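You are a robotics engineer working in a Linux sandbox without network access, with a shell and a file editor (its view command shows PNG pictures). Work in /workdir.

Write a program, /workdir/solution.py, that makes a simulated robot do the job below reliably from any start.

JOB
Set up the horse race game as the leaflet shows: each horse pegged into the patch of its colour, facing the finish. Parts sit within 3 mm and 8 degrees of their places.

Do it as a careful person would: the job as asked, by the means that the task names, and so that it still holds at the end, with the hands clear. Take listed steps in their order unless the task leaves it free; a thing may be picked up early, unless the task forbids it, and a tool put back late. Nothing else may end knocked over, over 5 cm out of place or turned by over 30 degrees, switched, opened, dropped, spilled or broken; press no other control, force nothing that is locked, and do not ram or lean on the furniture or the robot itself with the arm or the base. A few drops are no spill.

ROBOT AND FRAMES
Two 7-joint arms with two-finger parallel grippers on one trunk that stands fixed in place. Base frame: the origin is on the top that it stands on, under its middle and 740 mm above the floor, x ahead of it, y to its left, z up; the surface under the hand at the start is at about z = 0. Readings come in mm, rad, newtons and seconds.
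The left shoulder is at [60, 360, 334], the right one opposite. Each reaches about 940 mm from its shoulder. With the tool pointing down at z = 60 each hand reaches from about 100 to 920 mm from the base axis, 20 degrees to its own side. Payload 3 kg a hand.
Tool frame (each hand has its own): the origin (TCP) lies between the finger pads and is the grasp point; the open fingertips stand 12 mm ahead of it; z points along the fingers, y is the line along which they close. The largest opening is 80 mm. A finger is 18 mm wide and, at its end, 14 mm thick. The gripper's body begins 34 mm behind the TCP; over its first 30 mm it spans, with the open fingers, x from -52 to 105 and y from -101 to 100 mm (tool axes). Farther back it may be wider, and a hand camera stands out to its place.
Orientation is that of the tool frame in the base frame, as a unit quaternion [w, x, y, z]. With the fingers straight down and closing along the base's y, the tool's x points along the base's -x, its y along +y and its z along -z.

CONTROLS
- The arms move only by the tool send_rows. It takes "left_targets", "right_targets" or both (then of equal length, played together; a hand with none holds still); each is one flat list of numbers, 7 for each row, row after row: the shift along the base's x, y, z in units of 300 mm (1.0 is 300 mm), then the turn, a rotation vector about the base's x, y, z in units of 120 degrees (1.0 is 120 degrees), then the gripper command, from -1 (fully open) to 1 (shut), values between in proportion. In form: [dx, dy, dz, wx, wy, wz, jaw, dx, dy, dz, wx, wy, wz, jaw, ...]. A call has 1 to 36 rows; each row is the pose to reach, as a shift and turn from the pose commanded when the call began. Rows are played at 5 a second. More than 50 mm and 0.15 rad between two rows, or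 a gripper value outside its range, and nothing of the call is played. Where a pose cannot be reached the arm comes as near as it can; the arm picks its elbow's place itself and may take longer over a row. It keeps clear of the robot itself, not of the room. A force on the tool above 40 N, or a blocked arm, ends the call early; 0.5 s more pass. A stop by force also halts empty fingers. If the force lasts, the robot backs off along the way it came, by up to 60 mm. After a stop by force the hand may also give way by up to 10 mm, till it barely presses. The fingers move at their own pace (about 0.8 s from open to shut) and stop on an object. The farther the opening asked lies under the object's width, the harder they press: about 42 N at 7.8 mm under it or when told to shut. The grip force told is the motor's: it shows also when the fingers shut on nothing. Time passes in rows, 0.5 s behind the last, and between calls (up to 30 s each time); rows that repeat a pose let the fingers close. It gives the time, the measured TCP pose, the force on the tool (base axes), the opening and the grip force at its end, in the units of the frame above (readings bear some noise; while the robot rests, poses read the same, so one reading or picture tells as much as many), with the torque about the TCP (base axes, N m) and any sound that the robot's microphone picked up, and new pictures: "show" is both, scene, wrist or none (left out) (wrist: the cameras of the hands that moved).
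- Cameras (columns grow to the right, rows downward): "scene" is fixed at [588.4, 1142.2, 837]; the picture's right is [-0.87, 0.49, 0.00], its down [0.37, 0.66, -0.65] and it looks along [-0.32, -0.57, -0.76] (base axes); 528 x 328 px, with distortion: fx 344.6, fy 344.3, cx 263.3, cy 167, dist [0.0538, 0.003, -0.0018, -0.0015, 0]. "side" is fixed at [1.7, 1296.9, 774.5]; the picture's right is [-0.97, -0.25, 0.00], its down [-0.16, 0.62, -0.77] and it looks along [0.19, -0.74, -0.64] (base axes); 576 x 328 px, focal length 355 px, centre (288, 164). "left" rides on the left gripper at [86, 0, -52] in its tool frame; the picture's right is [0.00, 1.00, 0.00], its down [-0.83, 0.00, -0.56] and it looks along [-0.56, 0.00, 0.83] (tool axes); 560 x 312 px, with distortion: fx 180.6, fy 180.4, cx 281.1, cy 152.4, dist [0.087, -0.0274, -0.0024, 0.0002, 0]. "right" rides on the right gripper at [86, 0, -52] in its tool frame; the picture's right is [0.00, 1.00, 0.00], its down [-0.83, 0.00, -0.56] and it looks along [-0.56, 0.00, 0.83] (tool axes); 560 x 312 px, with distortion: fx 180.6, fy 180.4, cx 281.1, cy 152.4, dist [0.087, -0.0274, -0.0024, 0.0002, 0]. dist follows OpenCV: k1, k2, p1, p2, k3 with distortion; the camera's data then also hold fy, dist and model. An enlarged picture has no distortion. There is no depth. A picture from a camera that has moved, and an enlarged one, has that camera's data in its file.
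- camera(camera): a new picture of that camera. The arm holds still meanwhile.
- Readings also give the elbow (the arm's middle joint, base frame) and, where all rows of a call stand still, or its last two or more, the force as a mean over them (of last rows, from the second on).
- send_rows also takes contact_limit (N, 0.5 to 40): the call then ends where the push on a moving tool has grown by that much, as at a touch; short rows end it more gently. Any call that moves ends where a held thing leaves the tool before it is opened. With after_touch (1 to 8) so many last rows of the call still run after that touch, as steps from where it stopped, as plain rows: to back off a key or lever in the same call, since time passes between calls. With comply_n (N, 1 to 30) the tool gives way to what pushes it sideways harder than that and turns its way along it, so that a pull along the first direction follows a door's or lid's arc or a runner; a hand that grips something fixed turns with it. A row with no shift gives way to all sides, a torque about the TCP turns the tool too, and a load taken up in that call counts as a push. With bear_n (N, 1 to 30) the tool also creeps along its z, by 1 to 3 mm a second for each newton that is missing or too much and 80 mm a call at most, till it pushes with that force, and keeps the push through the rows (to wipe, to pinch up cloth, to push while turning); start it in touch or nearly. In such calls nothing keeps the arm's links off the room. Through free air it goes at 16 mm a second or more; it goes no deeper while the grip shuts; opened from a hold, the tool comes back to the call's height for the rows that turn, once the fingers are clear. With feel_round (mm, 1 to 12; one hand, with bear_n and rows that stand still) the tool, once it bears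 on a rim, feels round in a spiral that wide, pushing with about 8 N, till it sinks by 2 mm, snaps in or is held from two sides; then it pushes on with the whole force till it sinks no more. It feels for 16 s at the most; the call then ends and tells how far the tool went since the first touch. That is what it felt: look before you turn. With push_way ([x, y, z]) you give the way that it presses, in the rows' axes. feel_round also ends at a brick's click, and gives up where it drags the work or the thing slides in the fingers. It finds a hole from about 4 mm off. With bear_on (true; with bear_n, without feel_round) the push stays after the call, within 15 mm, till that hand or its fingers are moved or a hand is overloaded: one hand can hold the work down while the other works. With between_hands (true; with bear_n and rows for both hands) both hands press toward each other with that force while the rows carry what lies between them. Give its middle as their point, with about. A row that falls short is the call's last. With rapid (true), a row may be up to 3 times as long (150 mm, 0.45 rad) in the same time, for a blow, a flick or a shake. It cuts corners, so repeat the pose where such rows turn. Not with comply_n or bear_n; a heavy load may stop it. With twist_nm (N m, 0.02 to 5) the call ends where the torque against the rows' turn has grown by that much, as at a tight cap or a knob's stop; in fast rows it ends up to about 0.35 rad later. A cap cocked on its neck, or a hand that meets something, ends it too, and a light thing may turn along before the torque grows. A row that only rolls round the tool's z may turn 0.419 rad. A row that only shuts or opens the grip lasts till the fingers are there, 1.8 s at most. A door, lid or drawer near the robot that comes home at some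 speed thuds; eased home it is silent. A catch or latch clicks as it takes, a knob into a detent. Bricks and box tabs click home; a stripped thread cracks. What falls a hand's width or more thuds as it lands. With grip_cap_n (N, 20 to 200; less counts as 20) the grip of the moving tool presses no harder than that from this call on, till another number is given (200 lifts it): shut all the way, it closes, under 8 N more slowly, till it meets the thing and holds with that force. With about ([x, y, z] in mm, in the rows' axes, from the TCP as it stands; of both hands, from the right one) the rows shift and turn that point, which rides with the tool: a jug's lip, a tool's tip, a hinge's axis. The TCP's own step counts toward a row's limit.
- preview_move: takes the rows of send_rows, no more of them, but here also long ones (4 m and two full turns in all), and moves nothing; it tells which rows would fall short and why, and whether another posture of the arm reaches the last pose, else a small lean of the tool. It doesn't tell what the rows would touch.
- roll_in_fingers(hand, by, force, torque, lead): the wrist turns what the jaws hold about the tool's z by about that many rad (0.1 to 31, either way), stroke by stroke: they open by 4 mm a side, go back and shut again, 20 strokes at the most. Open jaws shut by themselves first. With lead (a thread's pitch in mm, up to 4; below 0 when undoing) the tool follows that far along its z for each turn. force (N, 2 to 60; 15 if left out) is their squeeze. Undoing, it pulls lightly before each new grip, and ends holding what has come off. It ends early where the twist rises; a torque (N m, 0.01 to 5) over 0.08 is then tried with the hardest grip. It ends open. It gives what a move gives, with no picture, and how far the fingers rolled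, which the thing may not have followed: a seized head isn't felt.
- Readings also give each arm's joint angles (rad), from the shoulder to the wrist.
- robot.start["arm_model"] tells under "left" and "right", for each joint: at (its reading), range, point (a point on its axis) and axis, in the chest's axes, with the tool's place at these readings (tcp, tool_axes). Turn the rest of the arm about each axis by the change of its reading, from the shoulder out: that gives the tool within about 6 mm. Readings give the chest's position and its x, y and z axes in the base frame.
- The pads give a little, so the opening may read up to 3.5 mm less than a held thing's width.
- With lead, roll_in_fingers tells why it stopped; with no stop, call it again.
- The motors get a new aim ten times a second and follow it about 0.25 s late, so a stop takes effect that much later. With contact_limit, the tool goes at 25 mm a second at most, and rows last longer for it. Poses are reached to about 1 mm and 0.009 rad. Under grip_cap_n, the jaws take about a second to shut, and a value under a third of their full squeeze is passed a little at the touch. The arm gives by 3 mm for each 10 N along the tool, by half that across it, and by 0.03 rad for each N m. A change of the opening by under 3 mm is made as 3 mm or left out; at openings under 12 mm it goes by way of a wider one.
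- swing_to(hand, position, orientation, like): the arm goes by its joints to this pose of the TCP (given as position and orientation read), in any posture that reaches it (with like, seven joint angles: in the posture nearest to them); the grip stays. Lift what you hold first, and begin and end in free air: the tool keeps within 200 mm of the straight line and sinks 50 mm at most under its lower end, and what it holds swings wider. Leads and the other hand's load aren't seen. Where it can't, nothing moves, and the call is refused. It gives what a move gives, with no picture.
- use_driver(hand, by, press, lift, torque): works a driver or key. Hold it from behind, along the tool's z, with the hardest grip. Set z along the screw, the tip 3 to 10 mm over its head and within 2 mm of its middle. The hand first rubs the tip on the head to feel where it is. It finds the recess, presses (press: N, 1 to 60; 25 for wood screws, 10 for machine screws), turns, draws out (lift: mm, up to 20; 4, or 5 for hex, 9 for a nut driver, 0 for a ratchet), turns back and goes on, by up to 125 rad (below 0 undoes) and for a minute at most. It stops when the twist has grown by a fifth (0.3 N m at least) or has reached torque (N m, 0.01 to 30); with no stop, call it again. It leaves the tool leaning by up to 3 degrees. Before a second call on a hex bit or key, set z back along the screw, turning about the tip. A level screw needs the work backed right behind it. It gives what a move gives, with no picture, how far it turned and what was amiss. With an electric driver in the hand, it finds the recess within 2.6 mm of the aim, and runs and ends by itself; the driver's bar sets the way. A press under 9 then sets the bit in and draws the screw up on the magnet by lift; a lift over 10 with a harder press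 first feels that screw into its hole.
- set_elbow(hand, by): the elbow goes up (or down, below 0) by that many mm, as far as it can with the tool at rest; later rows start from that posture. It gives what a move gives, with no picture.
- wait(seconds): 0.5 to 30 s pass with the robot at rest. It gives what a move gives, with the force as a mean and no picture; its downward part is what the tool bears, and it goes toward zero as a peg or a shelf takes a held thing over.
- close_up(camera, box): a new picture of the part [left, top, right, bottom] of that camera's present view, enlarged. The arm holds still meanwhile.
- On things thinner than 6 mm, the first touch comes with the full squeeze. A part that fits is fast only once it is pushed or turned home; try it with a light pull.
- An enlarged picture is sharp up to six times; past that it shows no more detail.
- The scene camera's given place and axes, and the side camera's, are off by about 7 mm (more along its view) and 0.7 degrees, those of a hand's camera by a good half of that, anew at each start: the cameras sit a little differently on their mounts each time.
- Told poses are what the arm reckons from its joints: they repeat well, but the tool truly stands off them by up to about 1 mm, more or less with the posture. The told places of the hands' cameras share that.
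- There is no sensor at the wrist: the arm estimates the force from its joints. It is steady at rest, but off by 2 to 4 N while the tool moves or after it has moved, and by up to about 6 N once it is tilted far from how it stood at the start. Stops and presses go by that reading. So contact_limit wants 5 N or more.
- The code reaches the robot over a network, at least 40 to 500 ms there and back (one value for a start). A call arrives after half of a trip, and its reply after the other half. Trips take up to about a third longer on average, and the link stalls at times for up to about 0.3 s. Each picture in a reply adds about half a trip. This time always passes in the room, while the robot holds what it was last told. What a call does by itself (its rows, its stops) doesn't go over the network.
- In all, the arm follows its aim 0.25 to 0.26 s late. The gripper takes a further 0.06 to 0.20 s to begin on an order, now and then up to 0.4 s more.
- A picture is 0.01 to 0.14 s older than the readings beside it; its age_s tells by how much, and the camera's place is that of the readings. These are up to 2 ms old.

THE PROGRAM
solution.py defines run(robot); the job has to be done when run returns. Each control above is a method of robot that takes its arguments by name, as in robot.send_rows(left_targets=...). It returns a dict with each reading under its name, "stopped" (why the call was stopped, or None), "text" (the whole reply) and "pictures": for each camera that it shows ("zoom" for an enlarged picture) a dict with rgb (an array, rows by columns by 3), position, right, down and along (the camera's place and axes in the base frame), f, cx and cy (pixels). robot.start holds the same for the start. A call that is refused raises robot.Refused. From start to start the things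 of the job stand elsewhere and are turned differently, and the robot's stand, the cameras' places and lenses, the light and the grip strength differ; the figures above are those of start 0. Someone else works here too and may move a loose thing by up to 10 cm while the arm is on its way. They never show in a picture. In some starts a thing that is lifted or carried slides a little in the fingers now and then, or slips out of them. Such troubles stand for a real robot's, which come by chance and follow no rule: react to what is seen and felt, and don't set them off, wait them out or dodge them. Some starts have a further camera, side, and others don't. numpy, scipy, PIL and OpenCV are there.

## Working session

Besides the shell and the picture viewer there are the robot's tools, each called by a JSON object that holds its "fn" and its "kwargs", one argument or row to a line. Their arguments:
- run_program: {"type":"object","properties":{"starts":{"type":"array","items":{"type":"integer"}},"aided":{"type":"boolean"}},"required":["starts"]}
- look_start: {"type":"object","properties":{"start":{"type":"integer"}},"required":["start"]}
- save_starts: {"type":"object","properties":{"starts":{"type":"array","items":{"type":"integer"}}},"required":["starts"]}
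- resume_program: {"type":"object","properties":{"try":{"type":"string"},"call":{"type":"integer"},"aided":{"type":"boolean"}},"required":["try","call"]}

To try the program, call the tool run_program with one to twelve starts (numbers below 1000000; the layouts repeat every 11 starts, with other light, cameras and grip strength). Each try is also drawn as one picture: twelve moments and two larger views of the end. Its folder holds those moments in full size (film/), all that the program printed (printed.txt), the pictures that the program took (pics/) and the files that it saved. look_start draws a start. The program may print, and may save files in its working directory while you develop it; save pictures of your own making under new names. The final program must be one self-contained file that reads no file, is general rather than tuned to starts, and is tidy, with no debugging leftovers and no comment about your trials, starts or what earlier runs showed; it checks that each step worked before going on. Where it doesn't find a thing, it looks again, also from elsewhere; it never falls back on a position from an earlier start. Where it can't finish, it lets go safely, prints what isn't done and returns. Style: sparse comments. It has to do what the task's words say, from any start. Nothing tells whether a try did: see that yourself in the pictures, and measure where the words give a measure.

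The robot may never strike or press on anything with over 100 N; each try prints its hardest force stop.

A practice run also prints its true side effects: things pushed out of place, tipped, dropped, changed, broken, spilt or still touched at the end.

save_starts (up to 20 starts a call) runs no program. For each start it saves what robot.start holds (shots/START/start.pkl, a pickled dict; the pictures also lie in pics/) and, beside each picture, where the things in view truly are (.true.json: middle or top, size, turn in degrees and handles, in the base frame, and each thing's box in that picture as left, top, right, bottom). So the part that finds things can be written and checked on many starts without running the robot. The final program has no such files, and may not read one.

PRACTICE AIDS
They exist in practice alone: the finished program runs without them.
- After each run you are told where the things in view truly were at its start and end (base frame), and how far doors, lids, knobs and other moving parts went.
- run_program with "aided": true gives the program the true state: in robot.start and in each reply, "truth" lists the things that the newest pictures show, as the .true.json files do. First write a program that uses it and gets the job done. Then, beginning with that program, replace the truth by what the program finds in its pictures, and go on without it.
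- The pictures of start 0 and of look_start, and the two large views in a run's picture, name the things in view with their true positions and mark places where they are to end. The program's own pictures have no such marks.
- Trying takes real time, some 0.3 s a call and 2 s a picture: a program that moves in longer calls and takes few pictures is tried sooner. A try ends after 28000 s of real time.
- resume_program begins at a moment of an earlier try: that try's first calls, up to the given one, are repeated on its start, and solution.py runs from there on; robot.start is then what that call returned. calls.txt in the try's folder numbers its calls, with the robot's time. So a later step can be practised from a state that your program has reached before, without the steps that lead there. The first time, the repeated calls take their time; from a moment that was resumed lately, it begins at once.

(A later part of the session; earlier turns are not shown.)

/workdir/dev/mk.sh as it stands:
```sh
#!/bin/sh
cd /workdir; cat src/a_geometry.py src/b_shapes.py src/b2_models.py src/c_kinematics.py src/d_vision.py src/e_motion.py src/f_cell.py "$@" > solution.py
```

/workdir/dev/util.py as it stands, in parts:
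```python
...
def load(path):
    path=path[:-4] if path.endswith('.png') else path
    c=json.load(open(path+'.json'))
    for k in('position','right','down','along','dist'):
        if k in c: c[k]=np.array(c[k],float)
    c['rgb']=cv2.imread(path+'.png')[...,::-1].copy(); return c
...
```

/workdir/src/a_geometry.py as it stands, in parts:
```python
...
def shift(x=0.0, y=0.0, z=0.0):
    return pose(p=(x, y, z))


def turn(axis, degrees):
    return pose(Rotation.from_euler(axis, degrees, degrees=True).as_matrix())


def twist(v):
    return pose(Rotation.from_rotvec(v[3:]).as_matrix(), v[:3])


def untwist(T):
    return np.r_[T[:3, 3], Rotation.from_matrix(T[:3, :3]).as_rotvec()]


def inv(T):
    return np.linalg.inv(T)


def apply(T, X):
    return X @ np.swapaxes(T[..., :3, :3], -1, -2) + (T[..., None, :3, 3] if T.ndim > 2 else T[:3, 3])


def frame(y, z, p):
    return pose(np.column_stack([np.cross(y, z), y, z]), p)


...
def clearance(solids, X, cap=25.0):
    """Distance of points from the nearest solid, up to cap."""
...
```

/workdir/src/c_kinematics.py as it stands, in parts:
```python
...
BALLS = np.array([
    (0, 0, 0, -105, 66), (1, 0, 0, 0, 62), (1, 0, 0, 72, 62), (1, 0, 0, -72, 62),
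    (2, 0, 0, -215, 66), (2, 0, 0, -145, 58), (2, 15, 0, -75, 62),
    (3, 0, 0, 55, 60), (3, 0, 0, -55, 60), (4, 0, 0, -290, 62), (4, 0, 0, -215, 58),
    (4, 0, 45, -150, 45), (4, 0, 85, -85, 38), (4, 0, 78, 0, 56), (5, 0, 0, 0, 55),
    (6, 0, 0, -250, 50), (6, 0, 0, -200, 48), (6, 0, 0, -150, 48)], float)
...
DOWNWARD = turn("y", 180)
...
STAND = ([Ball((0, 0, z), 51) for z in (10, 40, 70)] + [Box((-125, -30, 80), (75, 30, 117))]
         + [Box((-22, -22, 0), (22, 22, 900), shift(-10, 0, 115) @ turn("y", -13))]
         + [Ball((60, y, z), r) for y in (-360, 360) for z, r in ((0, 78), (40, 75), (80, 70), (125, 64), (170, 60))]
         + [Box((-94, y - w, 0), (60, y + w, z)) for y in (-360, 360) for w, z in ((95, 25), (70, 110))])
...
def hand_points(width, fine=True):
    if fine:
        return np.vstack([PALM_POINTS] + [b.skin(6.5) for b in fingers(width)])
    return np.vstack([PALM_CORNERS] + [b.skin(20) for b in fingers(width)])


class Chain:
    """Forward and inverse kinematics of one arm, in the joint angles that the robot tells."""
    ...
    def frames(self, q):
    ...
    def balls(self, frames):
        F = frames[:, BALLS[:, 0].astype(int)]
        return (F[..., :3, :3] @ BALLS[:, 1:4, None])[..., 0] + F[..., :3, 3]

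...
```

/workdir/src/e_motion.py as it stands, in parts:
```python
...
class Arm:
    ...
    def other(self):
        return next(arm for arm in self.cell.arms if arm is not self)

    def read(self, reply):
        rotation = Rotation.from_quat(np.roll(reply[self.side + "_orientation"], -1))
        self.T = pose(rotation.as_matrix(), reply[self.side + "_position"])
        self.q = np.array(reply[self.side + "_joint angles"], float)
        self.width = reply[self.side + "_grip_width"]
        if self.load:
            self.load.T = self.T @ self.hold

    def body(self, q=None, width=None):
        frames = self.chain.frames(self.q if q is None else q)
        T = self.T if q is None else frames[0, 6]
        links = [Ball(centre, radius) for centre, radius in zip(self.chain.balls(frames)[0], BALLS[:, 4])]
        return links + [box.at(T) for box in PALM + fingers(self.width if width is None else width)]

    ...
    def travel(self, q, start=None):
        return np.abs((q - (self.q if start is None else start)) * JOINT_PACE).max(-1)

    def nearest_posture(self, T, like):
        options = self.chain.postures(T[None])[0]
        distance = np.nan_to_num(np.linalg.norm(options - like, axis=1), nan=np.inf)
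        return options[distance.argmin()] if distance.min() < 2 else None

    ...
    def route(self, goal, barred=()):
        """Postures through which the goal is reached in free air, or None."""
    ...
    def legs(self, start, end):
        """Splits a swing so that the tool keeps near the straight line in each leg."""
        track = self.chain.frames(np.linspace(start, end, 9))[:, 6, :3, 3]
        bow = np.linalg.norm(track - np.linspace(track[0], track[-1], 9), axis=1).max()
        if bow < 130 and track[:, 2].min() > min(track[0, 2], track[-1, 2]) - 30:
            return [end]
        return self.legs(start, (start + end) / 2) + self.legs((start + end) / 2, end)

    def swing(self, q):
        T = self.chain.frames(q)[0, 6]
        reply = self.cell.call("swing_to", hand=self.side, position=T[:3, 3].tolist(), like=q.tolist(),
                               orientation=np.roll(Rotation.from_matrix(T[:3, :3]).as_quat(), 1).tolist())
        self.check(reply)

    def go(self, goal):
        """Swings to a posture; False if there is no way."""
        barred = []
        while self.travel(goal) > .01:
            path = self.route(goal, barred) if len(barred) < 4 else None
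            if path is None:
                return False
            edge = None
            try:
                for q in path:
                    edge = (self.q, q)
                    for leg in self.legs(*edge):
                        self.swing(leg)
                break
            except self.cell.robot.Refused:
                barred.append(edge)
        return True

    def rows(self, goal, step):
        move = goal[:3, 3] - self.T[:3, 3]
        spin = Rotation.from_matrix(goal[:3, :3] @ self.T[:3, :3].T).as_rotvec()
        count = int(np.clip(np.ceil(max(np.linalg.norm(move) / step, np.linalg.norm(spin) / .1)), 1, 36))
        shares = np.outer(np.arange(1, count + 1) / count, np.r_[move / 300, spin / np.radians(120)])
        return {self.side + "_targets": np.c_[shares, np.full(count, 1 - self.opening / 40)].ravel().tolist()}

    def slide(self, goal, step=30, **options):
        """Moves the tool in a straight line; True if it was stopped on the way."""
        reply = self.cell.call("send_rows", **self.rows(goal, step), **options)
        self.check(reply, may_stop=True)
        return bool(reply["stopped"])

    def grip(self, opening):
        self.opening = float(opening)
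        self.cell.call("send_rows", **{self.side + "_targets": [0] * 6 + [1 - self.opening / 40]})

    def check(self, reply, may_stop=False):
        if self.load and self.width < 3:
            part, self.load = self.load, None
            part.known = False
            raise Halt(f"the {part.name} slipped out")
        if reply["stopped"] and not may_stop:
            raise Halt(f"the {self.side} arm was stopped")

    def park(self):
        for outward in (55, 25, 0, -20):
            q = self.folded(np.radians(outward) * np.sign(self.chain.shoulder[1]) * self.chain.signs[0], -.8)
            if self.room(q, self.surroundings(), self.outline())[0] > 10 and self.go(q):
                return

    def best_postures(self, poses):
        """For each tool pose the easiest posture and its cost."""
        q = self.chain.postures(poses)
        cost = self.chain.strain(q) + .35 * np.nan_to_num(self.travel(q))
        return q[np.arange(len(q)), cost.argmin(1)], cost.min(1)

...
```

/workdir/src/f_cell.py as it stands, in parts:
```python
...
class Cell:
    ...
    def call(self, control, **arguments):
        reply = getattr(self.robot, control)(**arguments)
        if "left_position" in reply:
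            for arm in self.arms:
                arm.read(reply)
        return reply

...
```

{"fn": "run_program", "kwargs": {
  "starts": [1,2,5,7,19],
  "aided": true
}}

```text
start 1: the program ran to its end; ended at 110 s after 73 calls; force stops 0; side effects: none; picture: runs/012_start1/film.png
truly, at the start (base frame, mm): race track board middle [361.0, 276.0, 11.0], turned -90.0 degrees; red horse middle [353.0, 211.0, 28.0], turned 156.0 degrees; blue horse middle [307.0, 754.0, 25.0], turned -60.0 degrees; yellow horse middle [467.0, 573.0, 25.0], turned 84.0 degrees; purple horse middle [162.0, 492.0, 25.0], turned -148.0 degrees; orange horse middle [464.0, 664.0, 25.0], turned 68.0 degrees; black horse middle [393.0, 682.0, 25.0], turned 173.0 degrees; white fence middle [216.0, -4.0, 30.0], turned -92.0 degrees; white fence middle [261.0, -5.0, 30.0], turned -92.0 degrees; white fence middle [123.0, -16.0, 20.0], turned 61.0 degrees; white fence middle [351.0, -9.0, 30.0], turned -92.0 degrees; striped post middle [408.0, 37.0, 58.0], turned -92.0 degrees; striped post middle [406.0, -11.0, 58.0], turned -92.0 degrees; little gold cup middle [547.0, 22.0, 25.0], turned 60.0 degrees; finish beam middle [347.0, -110.0, 13.0], turned -87.0 degrees; race game leaflet middle [620.0, 269.0, 133.0], turned -89.0 degrees
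truly, at the end (base frame, mm): race track board middle [361.0, 276.0, 11.0], turned -90.0 degrees; red horse middle [353.0, 211.0, 28.0], turned 156.0 degrees; blue horse middle [307.0, 754.0, 25.0], turned -60.0 degrees; yellow horse middle [467.0, 573.0, 25.0], turned 84.0 degrees; purple horse middle [162.0, 492.0, 25.0], turned -148.0 degrees; orange horse middle [464.0, 664.0, 25.0], turned 68.0 degrees; black horse middle [393.0, 682.0, 25.0], turned 173.0 degrees; white fence middle [216.0, -4.0, 30.0], turned -92.0 degrees; white fence middle [261.0, -5.0, 30.0], turned -92.0 degrees; white fence middle [123.0, -16.0, 20.0], turned 61.0 degrees; white fence middle [351.0, -9.0, 30.0], turned -92.0 degrees; striped post middle [408.0, 37.0, 58.0], turned -92.0 degrees; striped post middle [406.0, -11.0, 58.0], turned -92.0 degrees; little gold cup middle [547.0, 22.0, 25.0], turned 60.0 degrees; finish beam middle [347.0, -110.0, 13.0], turned -87.0 degrees; horse block middle [325.0, 580.0, 10.0], turned -90.0 degrees

start 2: the program ran to its end; ended at 88 s after 66 calls; force stops 0; side effects: none; picture: runs/012_start2/film.png
truly, at the start (base frame, mm): race track board middle [335.0, 180.0, 11.0], turned -90.0 degrees; red horse middle [531.0, 466.0, 25.0], turned -77.0 degrees; blue horse middle [476.0, 602.0, 25.0], turned -172.0 degrees; yellow horse middle [100.0, 173.0, 25.0], turned -136.0 degrees; purple horse middle [111.0, 570.0, 25.0], turned 3.0 degrees; orange horse middle [469.0, 404.0, 25.0], turned -43.0 degrees; black horse middle [378.0, 653.0, 25.0], turned -178.0 degrees; white fence middle [217.0, -130.0, 30.0], turned -54.0 degrees; white fence middle [129.0, -130.0, 20.0], turned -99.0 degrees; white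 fence middle [316.0, -101.0, 30.0], turned -94.0 degrees; white fence middle [361.0, -104.0, 30.0], turned -94.0 degrees; striped post middle [419.0, -60.0, 58.0], turned -94.0 degrees; striped post middle [416.0, -108.0, 58.0], turned -94.0 degrees; little gold cup middle [501.0, -107.0, 12.0], turned 93.0 degrees; finish beam middle [332.0, -210.0, 13.0], turned -92.0 degrees; race game leaflet middle [608.0, 142.0, 133.0], turned -88.0 degrees
truly, at the end (base frame, mm): race track board middle [335.0, 180.0, 11.0], turned -90.0 degrees; red horse middle [531.0, 466.0, 25.0], turned -77.0 degrees; blue horse middle [476.0, 602.0, 25.0], turned -172.0 degrees; yellow horse middle [100.0, 173.0, 25.0], turned -136.0 degrees; purple horse middle [111.0, 570.0, 25.0], turned 3.0 degrees; orange horse middle [469.0, 404.0, 25.0], turned -43.0 degrees; black horse middle [378.0, 653.0, 25.0], turned -178.0 degrees; white fence middle [217.0, -130.0, 30.0], turned -54.0 degrees; white fence middle [129.0, -130.0, 20.0], turned -99.0 degrees; white fence middle [316.0, -101.0, 30.0], turned -94.0 degrees; white fence middle [361.0, -104.0, 30.0], turned -94.0 degrees; striped post middle [419.0, -60.0, 58.0], turned -94.0 degrees; striped post middle [416.0, -108.0, 58.0], turned -94.0 degrees; little gold cup middle [501.0, -107.0, 12.0], turned 93.0 degrees; finish beam middle [332.0, -210.0, 13.0], turned -92.0 degrees; horse block middle [325.0, 480.0, 10.0], turned -90.0 degrees

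start 5: the program ran to its end; ended at 96 s after 66 calls; force stops 0; side effects: none; picture: runs/012_start5/film.png
truly, at the start (base frame, mm): race track board middle [343.0, 383.0, 11.0], turned -89.0 degrees; red horse middle [83.0, 662.0, 25.0], turned -25.0 degrees; blue horse middle [512.0, 700.0, 25.0], turned 83.0 degrees; yellow horse middle [460.0, 629.0, 25.0], turned 163.0 degrees; purple horse middle [182.0, 675.0, 6.0], turned 164.0 degrees; orange horse middle [63.0, 496.0, 25.0], turned -127.0 degrees; black horse middle [353.0, 827.0, 25.0], turned -46.0 degrees; white fence middle [216.0, 72.0, 30.0], turned 125.0 degrees; white fence middle [270.0, 102.0, 30.0], turned -90.0 degrees; white fence middle [328.0, 179.0, 20.0], turned -179.0 degrees; white fence middle [360.0, 102.0, 30.0], turned -90.0 degrees; striped post middle [415.0, 150.0, 58.0], turned -90.0 degrees; striped post middle [415.0, 102.0, 58.0], turned -90.0 degrees; little gold cup middle [519.0, 115.0, 25.0], turned -154.0 degrees; finish beam middle [271.0, -6.0, 13.0], turned -89.0 degrees; horse block middle [325.0, 680.0, 10.0], turned -90.0 degrees
truly, at the end (base frame, mm): race track board middle [343.0, 383.0, 11.0], turned -89.0 degrees; red horse middle [83.0, 662.0, 25.0], turned -25.0 degrees; blue horse middle [512.0, 700.0, 25.0], turned 83.0 degrees; yellow horse middle [460.0, 629.0, 25.0], turned 163.0 degrees; purple horse middle [182.0, 675.0, 6.0], turned 164.0 degrees; orange horse middle [63.0, 496.0, 25.0], turned -127.0 degrees; black horse middle [353.0, 827.0, 25.0], turned -46.0 degrees; white fence middle [216.0, 72.0, 30.0], turned 125.0 degrees; white fence middle [270.0, 102.0, 30.0], turned -90.0 degrees; white fence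 middle [328.0, 179.0, 20.0], turned -179.0 degrees; white fence middle [360.0, 102.0, 30.0], turned -90.0 degrees; striped post middle [415.0, 150.0, 58.0], turned -90.0 degrees; striped post middle [415.0, 102.0, 58.0], turned -90.0 degrees; little gold cup middle [519.0, 115.0, 25.0], turned -154.0 degrees; finish beam middle [271.0, -6.0, 13.0], turned -89.0 degrees; fence block middle [325.0, 102.0, 10.0], turned -90.0 degrees

start 7: the program ran to its end; ended at 108 s after 67 calls; force stops 0; side effects: none; picture: runs/012_start7/film.png
truly, at the start (base frame, mm): race track board middle [335.0, 380.0, 11.0], turned -90.0 degrees; red horse middle [480.0, 681.0, 25.0], turned -138.0 degrees; blue horse middle [124.0, 643.0, 25.0], turned 101.0 degrees; yellow horse middle [471.0, 625.0, 25.0], turned -10.0 degrees; purple horse middle [135.0, 491.0, 25.0], turned -30.0 degrees; orange horse middle [400.0, 637.0, 35.0], turned -90.0 degrees; black horse middle [178.0, 647.0, 6.0], turned 148.0 degrees; white fence middle [240.0, 117.0, 30.0], turned -96.0 degrees; white fence middle [285.0, 112.0, 30.0], turned -96.0 degrees; white fence middle [111.0, 142.0, 20.0], turned 42.0 degrees; white fence middle [375.0, 103.0, 30.0], turned -96.0 degrees; striped post middle [434.0, 146.0, 58.0], turned -96.0 degrees; striped post middle [430.0, 98.0, 58.0], turned -96.0 degrees; little gold cup middle [516.0, 105.0, 25.0], turned 85.0 degrees; finish beam middle [335.0, -4.0, 13.0], turned -90.0 degrees; race game leaflet middle [607.0, 381.0, 133.0], turned -94.0 degrees
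truly, at the end (base frame, mm): race track board middle [335.0, 380.0, 11.0], turned -90.0 degrees; red horse middle [480.0, 681.0, 25.0], turned -138.0 degrees; blue horse middle [124.0, 643.0, 25.0], turned 101.0 degrees; yellow horse middle [471.0, 625.0, 25.0], turned -10.0 degrees; purple horse middle [135.0, 491.0, 25.0], turned -30.0 degrees; orange horse middle [400.0, 637.0, 35.0], turned -90.0 degrees; black horse middle [178.0, 647.0, 6.0], turned 148.0 degrees; white fence middle [240.0, 117.0, 30.0], turned -96.0 degrees; white fence middle [285.0, 112.0, 30.0], turned -96.0 degrees; white fence middle [111.0, 142.0, 20.0], turned 42.0 degrees; white fence middle [375.0, 103.0, 30.0], turned -96.0 degrees; striped post middle [434.0, 146.0, 58.0], turned -96.0 degrees; striped post middle [430.0, 98.0, 58.0], turned -96.0 degrees; little gold cup middle [516.0, 105.0, 25.0], turned 85.0 degrees; finish beam middle [335.0, -4.0, 13.0], turned -90.0 degrees; fence block middle [340.0, 107.0, 10.0], turned -96.0 degrees

start 19: the program ran to its end; ended at 143 s after 148 calls; force stops 0; side effects: none; picture: runs/012_start19/film.png
truly, at the start (base frame, mm): race track board middle [341.0, -512.0, 11.0], turned -92.0 degrees; red horse middle [325.0, -263.0, 35.0], turned -90.0 degrees; blue horse middle [475.0, -77.0, 25.0], turned -66.0 degrees; yellow horse middle [137.0, -238.0, 25.0], turned 24.0 degrees; purple horse middle [138.0, -473.0, 25.0], turned -153.0 degrees; orange horse middle [206.0, -82.0, 25.0], turned -10.0 degrees; black horse middle [544.0, -174.0, 25.0], turned -173.0 degrees; white fence middle [225.0, -798.0, 30.0], turned -90.0 degrees; white fence middle [270.0, -798.0, 30.0], turned -90.0 degrees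; white fence middle [116.0, -595.0, 20.0], turned -84.0 degrees; white fence middle [130.0, -774.0, 20.0], turned 31.0 degrees; striped post middle [415.0, -750.0, 58.0], turned -90.0 degrees; striped post middle [415.0, -798.0, 58.0], turned -90.0 degrees; little gold cup middle [469.0, -748.0, 25.0], turned -119.0 degrees; finish beam middle [375.0, -908.0, 13.0], turned -89.0 degrees; fence block middle [325.0, -798.0, 10.0], turned -90.0 degrees
truly, at the end (base frame, mm): race track board middle [341.0, -512.0, 11.0], turned -92.0 degrees; red horse middle [325.0, -263.0, 35.0], turned -90.0 degrees; blue horse middle [475.0, -77.0, 25.0], turned -66.0 degrees; yellow horse middle [137.0, -238.0, 25.0], turned 24.0 degrees; purple horse middle [138.0, -473.0, 25.0], turned -153.0 degrees; orange horse middle [206.0, -82.0, 25.0], turned -10.0 degrees; black horse middle [544.0, -174.0, 25.0], turned -173.0 degrees; white fence middle [225.0, -798.0, 30.0], turned -90.0 degrees; white fence middle [270.0, -798.0, 30.0], turned -90.0 degrees; white fence middle [116.0, -595.0, 20.0], turned -84.0 degrees; white fence middle [130.0, -774.0, 20.0], turned 31.0 degrees; striped post middle [415.0, -750.0, 58.0], turned -90.0 degrees; striped post middle [415.0, -798.0, 58.0], turned -90.0 degrees; little gold cup middle [469.0, -748.0, 25.0], turned -119.0 degrees; finish beam middle [375.0, -908.0, 13.0], turned -89.0 degrees; horse block middle [325.0, -220.0, 10.0], turned -90.0 degrees
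```

```bash
cd /workdir; grep -c REFUSED runs/012*/log.txt; cat > dev/t5.py <<'E'
LIBS=('a_geometry','c_kinematics')
exec(open('/workdir/dev/lib.py').read())
seen=set()
for f in sorted(glob.glob('runs/012*/data.pkl')):
    d=pickle.load(open(f,'rb'))
    rows=[]
    for k,q,e in d.get('refused',[])[:14]:
        i=k['hand']=='right'; ch=Chain(d['start'],k['hand']); F=ch.frames(np.array([q[i],k['like']]))
        if e not in seen: print(e); seen.add(e)
        print(f[5:16],k['hand'],F[0,6,:3,3].round(),'->',F[1,6,:3,3].round(),q[i],np.array(k['like']),len(e))
    err=[np.abs(np.array(k['like'])-q[k['hand']=='right']).max() for k,q,t in d['swings']]; print(np.sort(err)[-6:])
E
python3 dev/t5.py
```

```text
runs/012_start1/log.txt:0
runs/012_start19/log.txt:50
runs/012_start2/log.txt:0
runs/012_start5/log.txt:0
runs/012_start7/log.txt:0
[0.03 0.04 0.05 0.06 0.06 0.08]
it found no way there; nothing moved
012_start19 left [ 327. -344.  306.] -> [ 326. -345.  195.] [ 1.19  0.7   0.02  1.12 -0.01  1.29 -0.18] [ 1.2   0.77  0.01  1.27  0.    1.06 -0.19] 36
012_start19 left [ 326. -344.  350.] -> [ 326. -345.  195.] [ 1.19  0.7   0.03  0.99 -0.01  1.42 -0.18] [ 1.2   0.77  0.01  1.27  0.    1.06 -0.19] 36
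012_start19 left [ 327. -344.  394.] -> [ 326. -345.  195.] [ 1.19  0.76  0.03  0.79 -0.02  1.57 -0.18] [ 1.2   0.77  0.01  1.27  0.    1.06 -0.19] 36
012_start19 left [ 330. -356.  340.] -> [ 326. -345.  195.] [ 1.19  0.78  0.04  0.89 -0.02  1.44 -0.18] [ 1.2   0.77  0.01  1.27  0.    1.06 -0.19] 36
012_start19 left [ 330. -356.  340.] -> [ 294. -356.  195.] [ 1.19  0.78  0.04  0.89 -0.02  1.44 -0.18] [ 1.17  0.78  0.13  1.27 -0.11  1.07  0.26] 36
012_start19 left [ 294. -356.  306.] -> [ 294. -356.  195.] [ 1.14  0.7   0.18  1.12 -0.13  1.29  0.27] [ 1.17  0.78  0.13  1.27 -0.11  1.07  0.26] 36
012_start19 left [ 295. -356.  351.] -> [ 294. -356.  195.] [ 1.15  0.71  0.18  0.99 -0.13  1.41  0.26] [ 1.17  0.78  0.13  1.27 -0.11  1.07  0.26] 36
012_start19 left [ 295. -356.  397.] -> [ 294. -356.  195.] [ 1.17  0.76  0.18  0.78 -0.13  1.57  0.25] [ 1.17  0.78  0.13  1.27 -0.11  1.07  0.26] 36
012_start19 left [ 355. -427.  285.] -> [ 340. -487.  162.] [ 1.2   1.01  0.01  0.69  0.04  1.19 -1.95] [ 1.22  1.29  0.06  0.59  0.03  0.77 -3.33] 36
012_start19 left [ 279. -336.  367.] -> [ 340. -487.  162.] [ 1.23  0.42  0.04  1.47  0.01  1.   -3.33] [ 1.22  1.29  0.06  0.59  0.03  0.77 -3.33] 36
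012_start19 left [ 314. -439.  322.] -> [ 340. -487.  162.] [ 1.17  0.85  0.15  0.94 -0.06  1.   -3.3 ] [ 1.22  1.29  0.06  0.59  0.03  0.77 -3.33] 36
012_start19 left [ 332. -471.  288.] -> [ 340. -487.  162.] [ 1.19  1.09  0.15  0.61 -0.06  1.03 -3.3 ] [ 1.22  1.29  0.06  0.59  0.03  0.77 -3.33] 36
012_start19 left [ 332. -471.  288.] -> [ 292. -412.  195.] [ 1.19  1.09  0.15  0.61 -0.06  1.03 -3.3 ] [ 1.28  1.11 -0.    0.68 -0.    1.32  0.23] 36
012_start19 left [ 250. -275.  376.] -> [ 292. -412.  195.] [ 1.26  0.33  0.02  1.52 -0.01  1.28  0.24] [ 1.28  1.11 -0.    0.68 -0.    1.32  0.23] 36
[0.06 0.06 0.07 0.08 0.09 0.09]
[0.04 0.04 0.05 0.06 0.07 0.09]
[0.04 0.05 0.05 0.07 0.07 0.07]
[0.03 0.04 0.04 0.04 0.04 0.04]
```

```bash
cd /workdir; cat > dev/e9.py <<'E'
np.set_printoptions(precision=2,suppress=True,linewidth=200)
def run(robot):
    c=Cell(robot); log=open('log.txt','w'); L,R=c.arms
    b=[t for t in robot.start['truth'] if 'board' in t['name']][0]; c.board.T=shift(*b['centre'][:2],22)@turn('z',b['yaw'])
    for a in c.arms:
        if a.T[2,3]<330: a.slide(shift(z=335-a.T[2,3])@a.T,45)
    for a in c.arms: a.park()
    def to(a,T):
        q,cost=a.best_postures(T[None]); ok=a.go(q[0]); print('to',a.side,T[:3,3],q[0],cost,ok,file=log); return ok
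    def gap(a,T):
        q=a.nearest_posture(T,a.q)
        if q is None: return None
        X=apply(T,hand_points(a.width)); body=a.other.body(); F=a.chain.frames(q)
        return dict(hand_links=clearance(body[:18],X,200).min().round(),hand_hand=clearance(body[18:],X,200).min().round(),links=(clearance(body,a.chain.balls(F)[0],300)-BALLS[:,4]).min().round(),stand=clearance(STAND,X,200).min().round(),own=clearance(a.body(q)[:7],X,200).min().round())
    def pre(a,T,step=5):
        rows=a.rows(T,step); r=robot.preview_move(**rows); print('PRE',a.side,a.T[:3,3],'->',T[:3,3],len(rows[a.side+'_targets'])//7,r['text'][:900],file=log,flush=True)
    def real(a,T):
        r=c.call('send_rows',**a.rows(T,10),contact_limit=8); print('REAL',a.T[:3,3],T[:3,3],gap(a,a.T),r['stopped'],r['text'][:200],file=log,flush=True)
    to(L,shift(400,-345,195)@turn('z',260)@DOWNWARD); pre(L,shift(-180)@L.T); real(L,shift(-130)@L.T); real(L,shift(400,-345,195)@turn('z',260)@DOWNWARD)
    to(L,shift(400,330,195)@turn('z',-90)@DOWNWARD@turn('x',20)); pre(L,shift(-170)@L.T); real(L,shift(-150)@L.T); L.park()
    # fence handover: part frame P, x along base x
    for tilt in (45,):
        P=shift(420,0,260)@turn('x',-tilt)
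        A=P@shift(-26,0,15)@frame([0,0,1.],[0,1.,0],(0,0,0))
        if A[0,0]>0: A=A@turn('z',180)
        B=P@shift(26,0,24)@frame([0,-1.,0],[0,0,-1.],(0,0,0))
        R.grip(30); L.grip(30); to(R,A); to(L,B@shift(z=-130)); print(gap(L,B),A[:3,:3],B[:3,:3],file=log); pre(L,B); real(L,B)
        c.call('close_up',camera='scene',box=[150,0,450,186]); c.call('camera',camera='left')
        real(L,B@shift(z=-130))
        B=P@shift(-26,0,24)@frame([0,-1.,0],[0,0,-1.],(0,0,0)); real(L,B@shift(z=-130)); pre(L,B,4)
E
dev/mk.sh dev/e9.py
```

```text
(no output)
```

{"fn": "run_program", "kwargs": {
  "starts": [10],
  "aided": true
}}

```text
start 10: the program ran to its end; ended at 76 s after 28 calls; force stops 0; side effects: none; picture: runs/013_start10/film.png
truly, at the start (base frame, mm): race track board middle [318.0, -27.0, 11.0], turned -90.0 degrees; red horse middle [83.0, 177.0, 25.0], turned 109.0 degrees; blue horse middle [475.0, 347.0, 25.0], turned -62.0 degrees; yellow horse middle [135.0, 166.0, 25.0], turned 102.0 degrees; purple horse middle [299.0, 317.0, 35.0], turned -90.0 degrees; orange horse middle [374.0, 231.0, 35.0], turned -90.0 degrees; black horse middle [302.0, 410.0, 25.0], turned 33.0 degrees; white fence middle [225.0, -298.0, 30.0], turned -90.0 degrees; white fence middle [80.0, -191.0, 20.0], turned 100.0 degrees; white fence middle [315.0, -298.0, 30.0], turned -90.0 degrees; white fence middle [577.0, -256.0, 20.0], turned -125.0 degrees; striped post middle [415.0, -250.0, 58.0], turned -90.0 degrees; striped post middle [415.0, -298.0, 58.0], turned -90.0 degrees; little gold cup middle [492.0, -331.0, 11.0], turned 77.0 degrees; finish beam middle [273.0, -408.0, 13.0], turned -94.0 degrees; race game leaflet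 middle [605.0, 28.0, 133.0], turned -92.0 degrees
truly, at the end (base frame, mm): race track board middle [318.0, -27.0, 11.0], turned -90.0 degrees; red horse middle [83.0, 177.0, 25.0], turned 109.0 degrees; blue horse middle [475.0, 347.0, 25.0], turned -62.0 degrees; yellow horse middle [135.0, 166.0, 25.0], turned 102.0 degrees; purple horse middle [299.0, 317.0, 35.0], turned -90.0 degrees; orange horse middle [374.0, 231.0, 35.0], turned -90.0 degrees; black horse middle [302.0, 410.0, 25.0], turned 33.0 degrees; white fence middle [225.0, -298.0, 30.0], turned -90.0 degrees; white fence middle [80.0, -191.0, 20.0], turned 100.0 degrees; white fence middle [315.0, -298.0, 30.0], turned -90.0 degrees; white fence middle [577.0, -256.0, 20.0], turned -125.0 degrees; striped post middle [415.0, -250.0, 58.0], turned -90.0 degrees; striped post middle [415.0, -298.0, 58.0], turned -90.0 degrees; little gold cup middle [492.0, -331.0, 11.0], turned 77.0 degrees; finish beam middle [273.0, -408.0, 13.0], turned -94.0 degrees; race game leaflet middle [605.0, 28.0, 133.0], turned -92.0 degrees
```

```bash
cd /workdir; sed 's/np.float64//g' $(ls -d runs/* | tail -1)/log.txt | cut -c1-1000
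```

```text
to left [ 400. -345.  195.] [ 1.03  0.96  0.16  0.96 -0.14  1.24 -0.57] [0.96] True
PRE left [ 400.  -345.4  195.2] -> [ 220.  -345.4  195.2] 36 left hand would fall short: row 25, 26, 27, 28, 29, 30, 31, 32, 33, 34, 35, 36 (row 25: the arm would meet the other arm; short by 3.0 mm and 0.0 rad; no clear posture reaches the last pose from here)
REAL [ 280.  -344.6  194.4] [ 270.  -345.4  195.2] {'hand_links': (7.0), 'hand_hand': (200.0), 'links': (55.0), 'stand': (74.0), 'own': (200.0)} None t: 26.2
left_position: [280.0, -344.6, 194.4]
left_orientation: [-0.001, 0.765, 0.643, -0.001]
left_force: [0.2, 0.4, 0.5]
left_ft_torque: [0.17, 0.08, -0.07]
left_grip_width: 80.2
left_finger_force: 
REAL [ 399.6 -344.7  195.6] [ 400. -345.  195.] {'hand_links': (120.0), 'hand_hand': (200.0), 'links': (169.0), 'stand': (185.0), 'own': (200.0)} None t: 32.1
left_position: [399.6, -344.7, 195.6]
left_orientation: [0.001, 0.766, 0.643, 0.001]
left_force: [-0.3, -0.3, -1.6]
left_ft_torque: [0.07, 0.05, -0.17]
left_grip_width: 80.2
left_finger_force:
to left [400. 330. 195.] [-0.04 -0.2   0.12  2.64  0.05  1.05 -1.53] [0.62] False
PRE left [ 399.6 -344.7  195.6] -> [ 229.6 -344.7  195.6] 34 left hand would fall short: row 25, 26, 27, 28, 29, 30, 31, 32, 33, 34 (row 25: the arm would meet the other arm; short by 5.0 mm and 0.0 rad; no clear posture reaches the last pose from here)
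REAL [ 280.1 -345.7  195.5] [ 249.6 -344.7  195.6] {'hand_links': (7.0), 'hand_hand': (200.0), 'links': (55.0), 'stand': (74.0), 'own': (200.0)} None t: 38.5
left_position: [280.1, -345.7, 195.5]
left_orientation: [0.001, 0.766, 0.643, 0.001]
left_force: [0.2, -0.1, -0.8]
left_ft_torque: [0.19, -0.01, 0.0]
left_grip_width: 80.2
left_finger_force: 0
to right [394.    10.61 270.61] [ 0.53 -0.18  0.24  2.55  1.35  0.59 -0.35] [1.11] True
to left [446.   108.89 368.89] [ 0.52 -0.41 -0.14  2.53  0.9   0.9  -3.29] [0.72] True
{'hand_links': (27.0), 'hand_hand': (8.0), 'links': (28.0), 'stand': (200.0), 'own': (200.0)} [[-1.    0.    0.  ]
 [ 0.    0.71  0.71]
 [ 0.    0.71 -0.71]] [[ 1.    0.    0.  ]
 [ 0.   -0.71 -0.71]
 [ 0.    0.71 -0.71]]
PRE left [445.7 109.2 368.8] -> [446.    16.97 276.97] 27 every row is in reach
REAL [445.8  16.8 277. ] [446.    16.97 276.97] {'hand_links': (27.0), 'hand_hand': (7.0), 'links': (28.0), 'stand': (200.0), 'own': (200.0)} None t: 65.3
left_position: [445.8, 16.8, 277.0]
left_orientation: [0.383, 0.924, -0.001, 0.0]
left_force: [-1.0, 2.0, -2.4]
left_ft_torque: [-0.24, 0.19, 0.06]
left_grip_width: 29.6
left_finger_force: 0.1
REAL [446.3 108.6 369.1] [446.   108.89 368.89] {'hand_links': (100.0), 'hand_hand': (35.0), 'links': (146.0), 'stand': (200.0), 'own': (200.0)} None t: 72.5
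left_position: [446.3, 108.6, 369.1]
left_orientation: [0.383, 0.924, 0.0, 0.0]
left_force: [0.2, 1.1, -2.2]
left_ft_torque: [-0.15, -0.1, -0.12]
left_grip_width: 29.6
left_finger_force: 0.1
l
REAL [394.3 109.1 369.3] [394.   108.89 368.89] {'hand_links': (78.0), 'hand_hand': (27.0), 'links': (144.0), 'stand': (200.0), 'own': (200.0)} None t: 75.5
left_position: [394.3, 109.1, 369.3]
left_orientation: [0.383, 0.924, 0.0, 0.0]
left_force: [0.7, 1.1, -1.9]
left_ft_torque: [-0.12, 0.05, -0.15]
left_grip_width: 29.6
left_finger_force: 0.0
l
PRE left [394.3 109.1 369.3] -> [394.    16.97 276.97] 33 every row is in reach
```

```bash
cd /workdir; python3 - <<'E'
s=open('src/e_motion.py').read()
a=s.index('    def swing(self, q):'); b=s.index('    def grip(self')
s=s[:a]+'''    def swing(self, q):
        """Goes to a posture by the joints, or along the same track by rows where the robot won't swing."""
        T = self.chain.frames(q)[0, 6]
        try:
            reply = self.cell.call("swing_to", hand=self.side, position=T[:3, 3].tolist(), like=q.tolist(),
                                   orientation=np.roll(Rotation.from_matrix(T[:3, :3]).as_quat(), 1).tolist())
        except self.cell.robot.Refused:
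            count = int(np.abs(q - self.q).sum() / .045) + 2
            if count > 36:
                return self.travel(q) < 1.3 and self.swing((self.q + q) / 2) and self.swing(q)
            rows = self.rows(self.chain.frames(np.linspace(self.q, q, count + 1)[1:])[:, 6])
            if not self.reaches(rows):
                return False
            reply = self.cell.call("send_rows", **rows)
        self.check(reply)
        return True

    def go(self, goal):
        """Brings the arm to a posture through free air; False if there is no way."""
        barred = []
        while self.travel(goal) > .01:
            path = self.route(goal, barred) if len(barred) < 2 else None
            if path is None:
                return False
            for q in path:
                start = self.q
                if not all(self.swing(leg) for leg in self.legs(start, q)):
                    barred.append((start, q))
                    break
            else:
                break
        return True

    def rows(self, poses):
        moves = (poses[:, :3, 3] - self.T[:3, 3]) / 300
        spins = Rotation.from_matrix(poses[:, :3, :3] @ self.T[:3, :3].T).as_rotvec() / np.radians(120)
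        return {self.side + "_targets": np.c_[moves, spins, np.full(len(poses), 1 - self.opening / 40)].ravel().tolist()}

    def line(self, goal, step):
        change = untwist(inv(self.T) @ goal)
        count = int(np.clip(np.ceil(max(np.linalg.norm(change[:3]) / step, np.linalg.norm(change[3:]) / .1)), 1, 36))
        return self.rows(np.array([self.T @ twist(change * k / count) for k in range(1, count + 1)]))

    def reaches(self, rows):
        return "fall short" not in self.cell.robot.preview_move(**rows)["text"]

    def slide(self, goal, step=30, **options):
        """Moves the tool in a straight line; True if it was stopped on the way."""
        reply = self.cell.call("send_rows", **self.line(goal, step), **options)
        self.check(reply, may_stop=True)
        return bool(reply["stopped"])

'''+s[b:]
open('src/e_motion.py','w').write(s)
E
dev/mk.sh dev/e8.py
```

```text
(no output)
```

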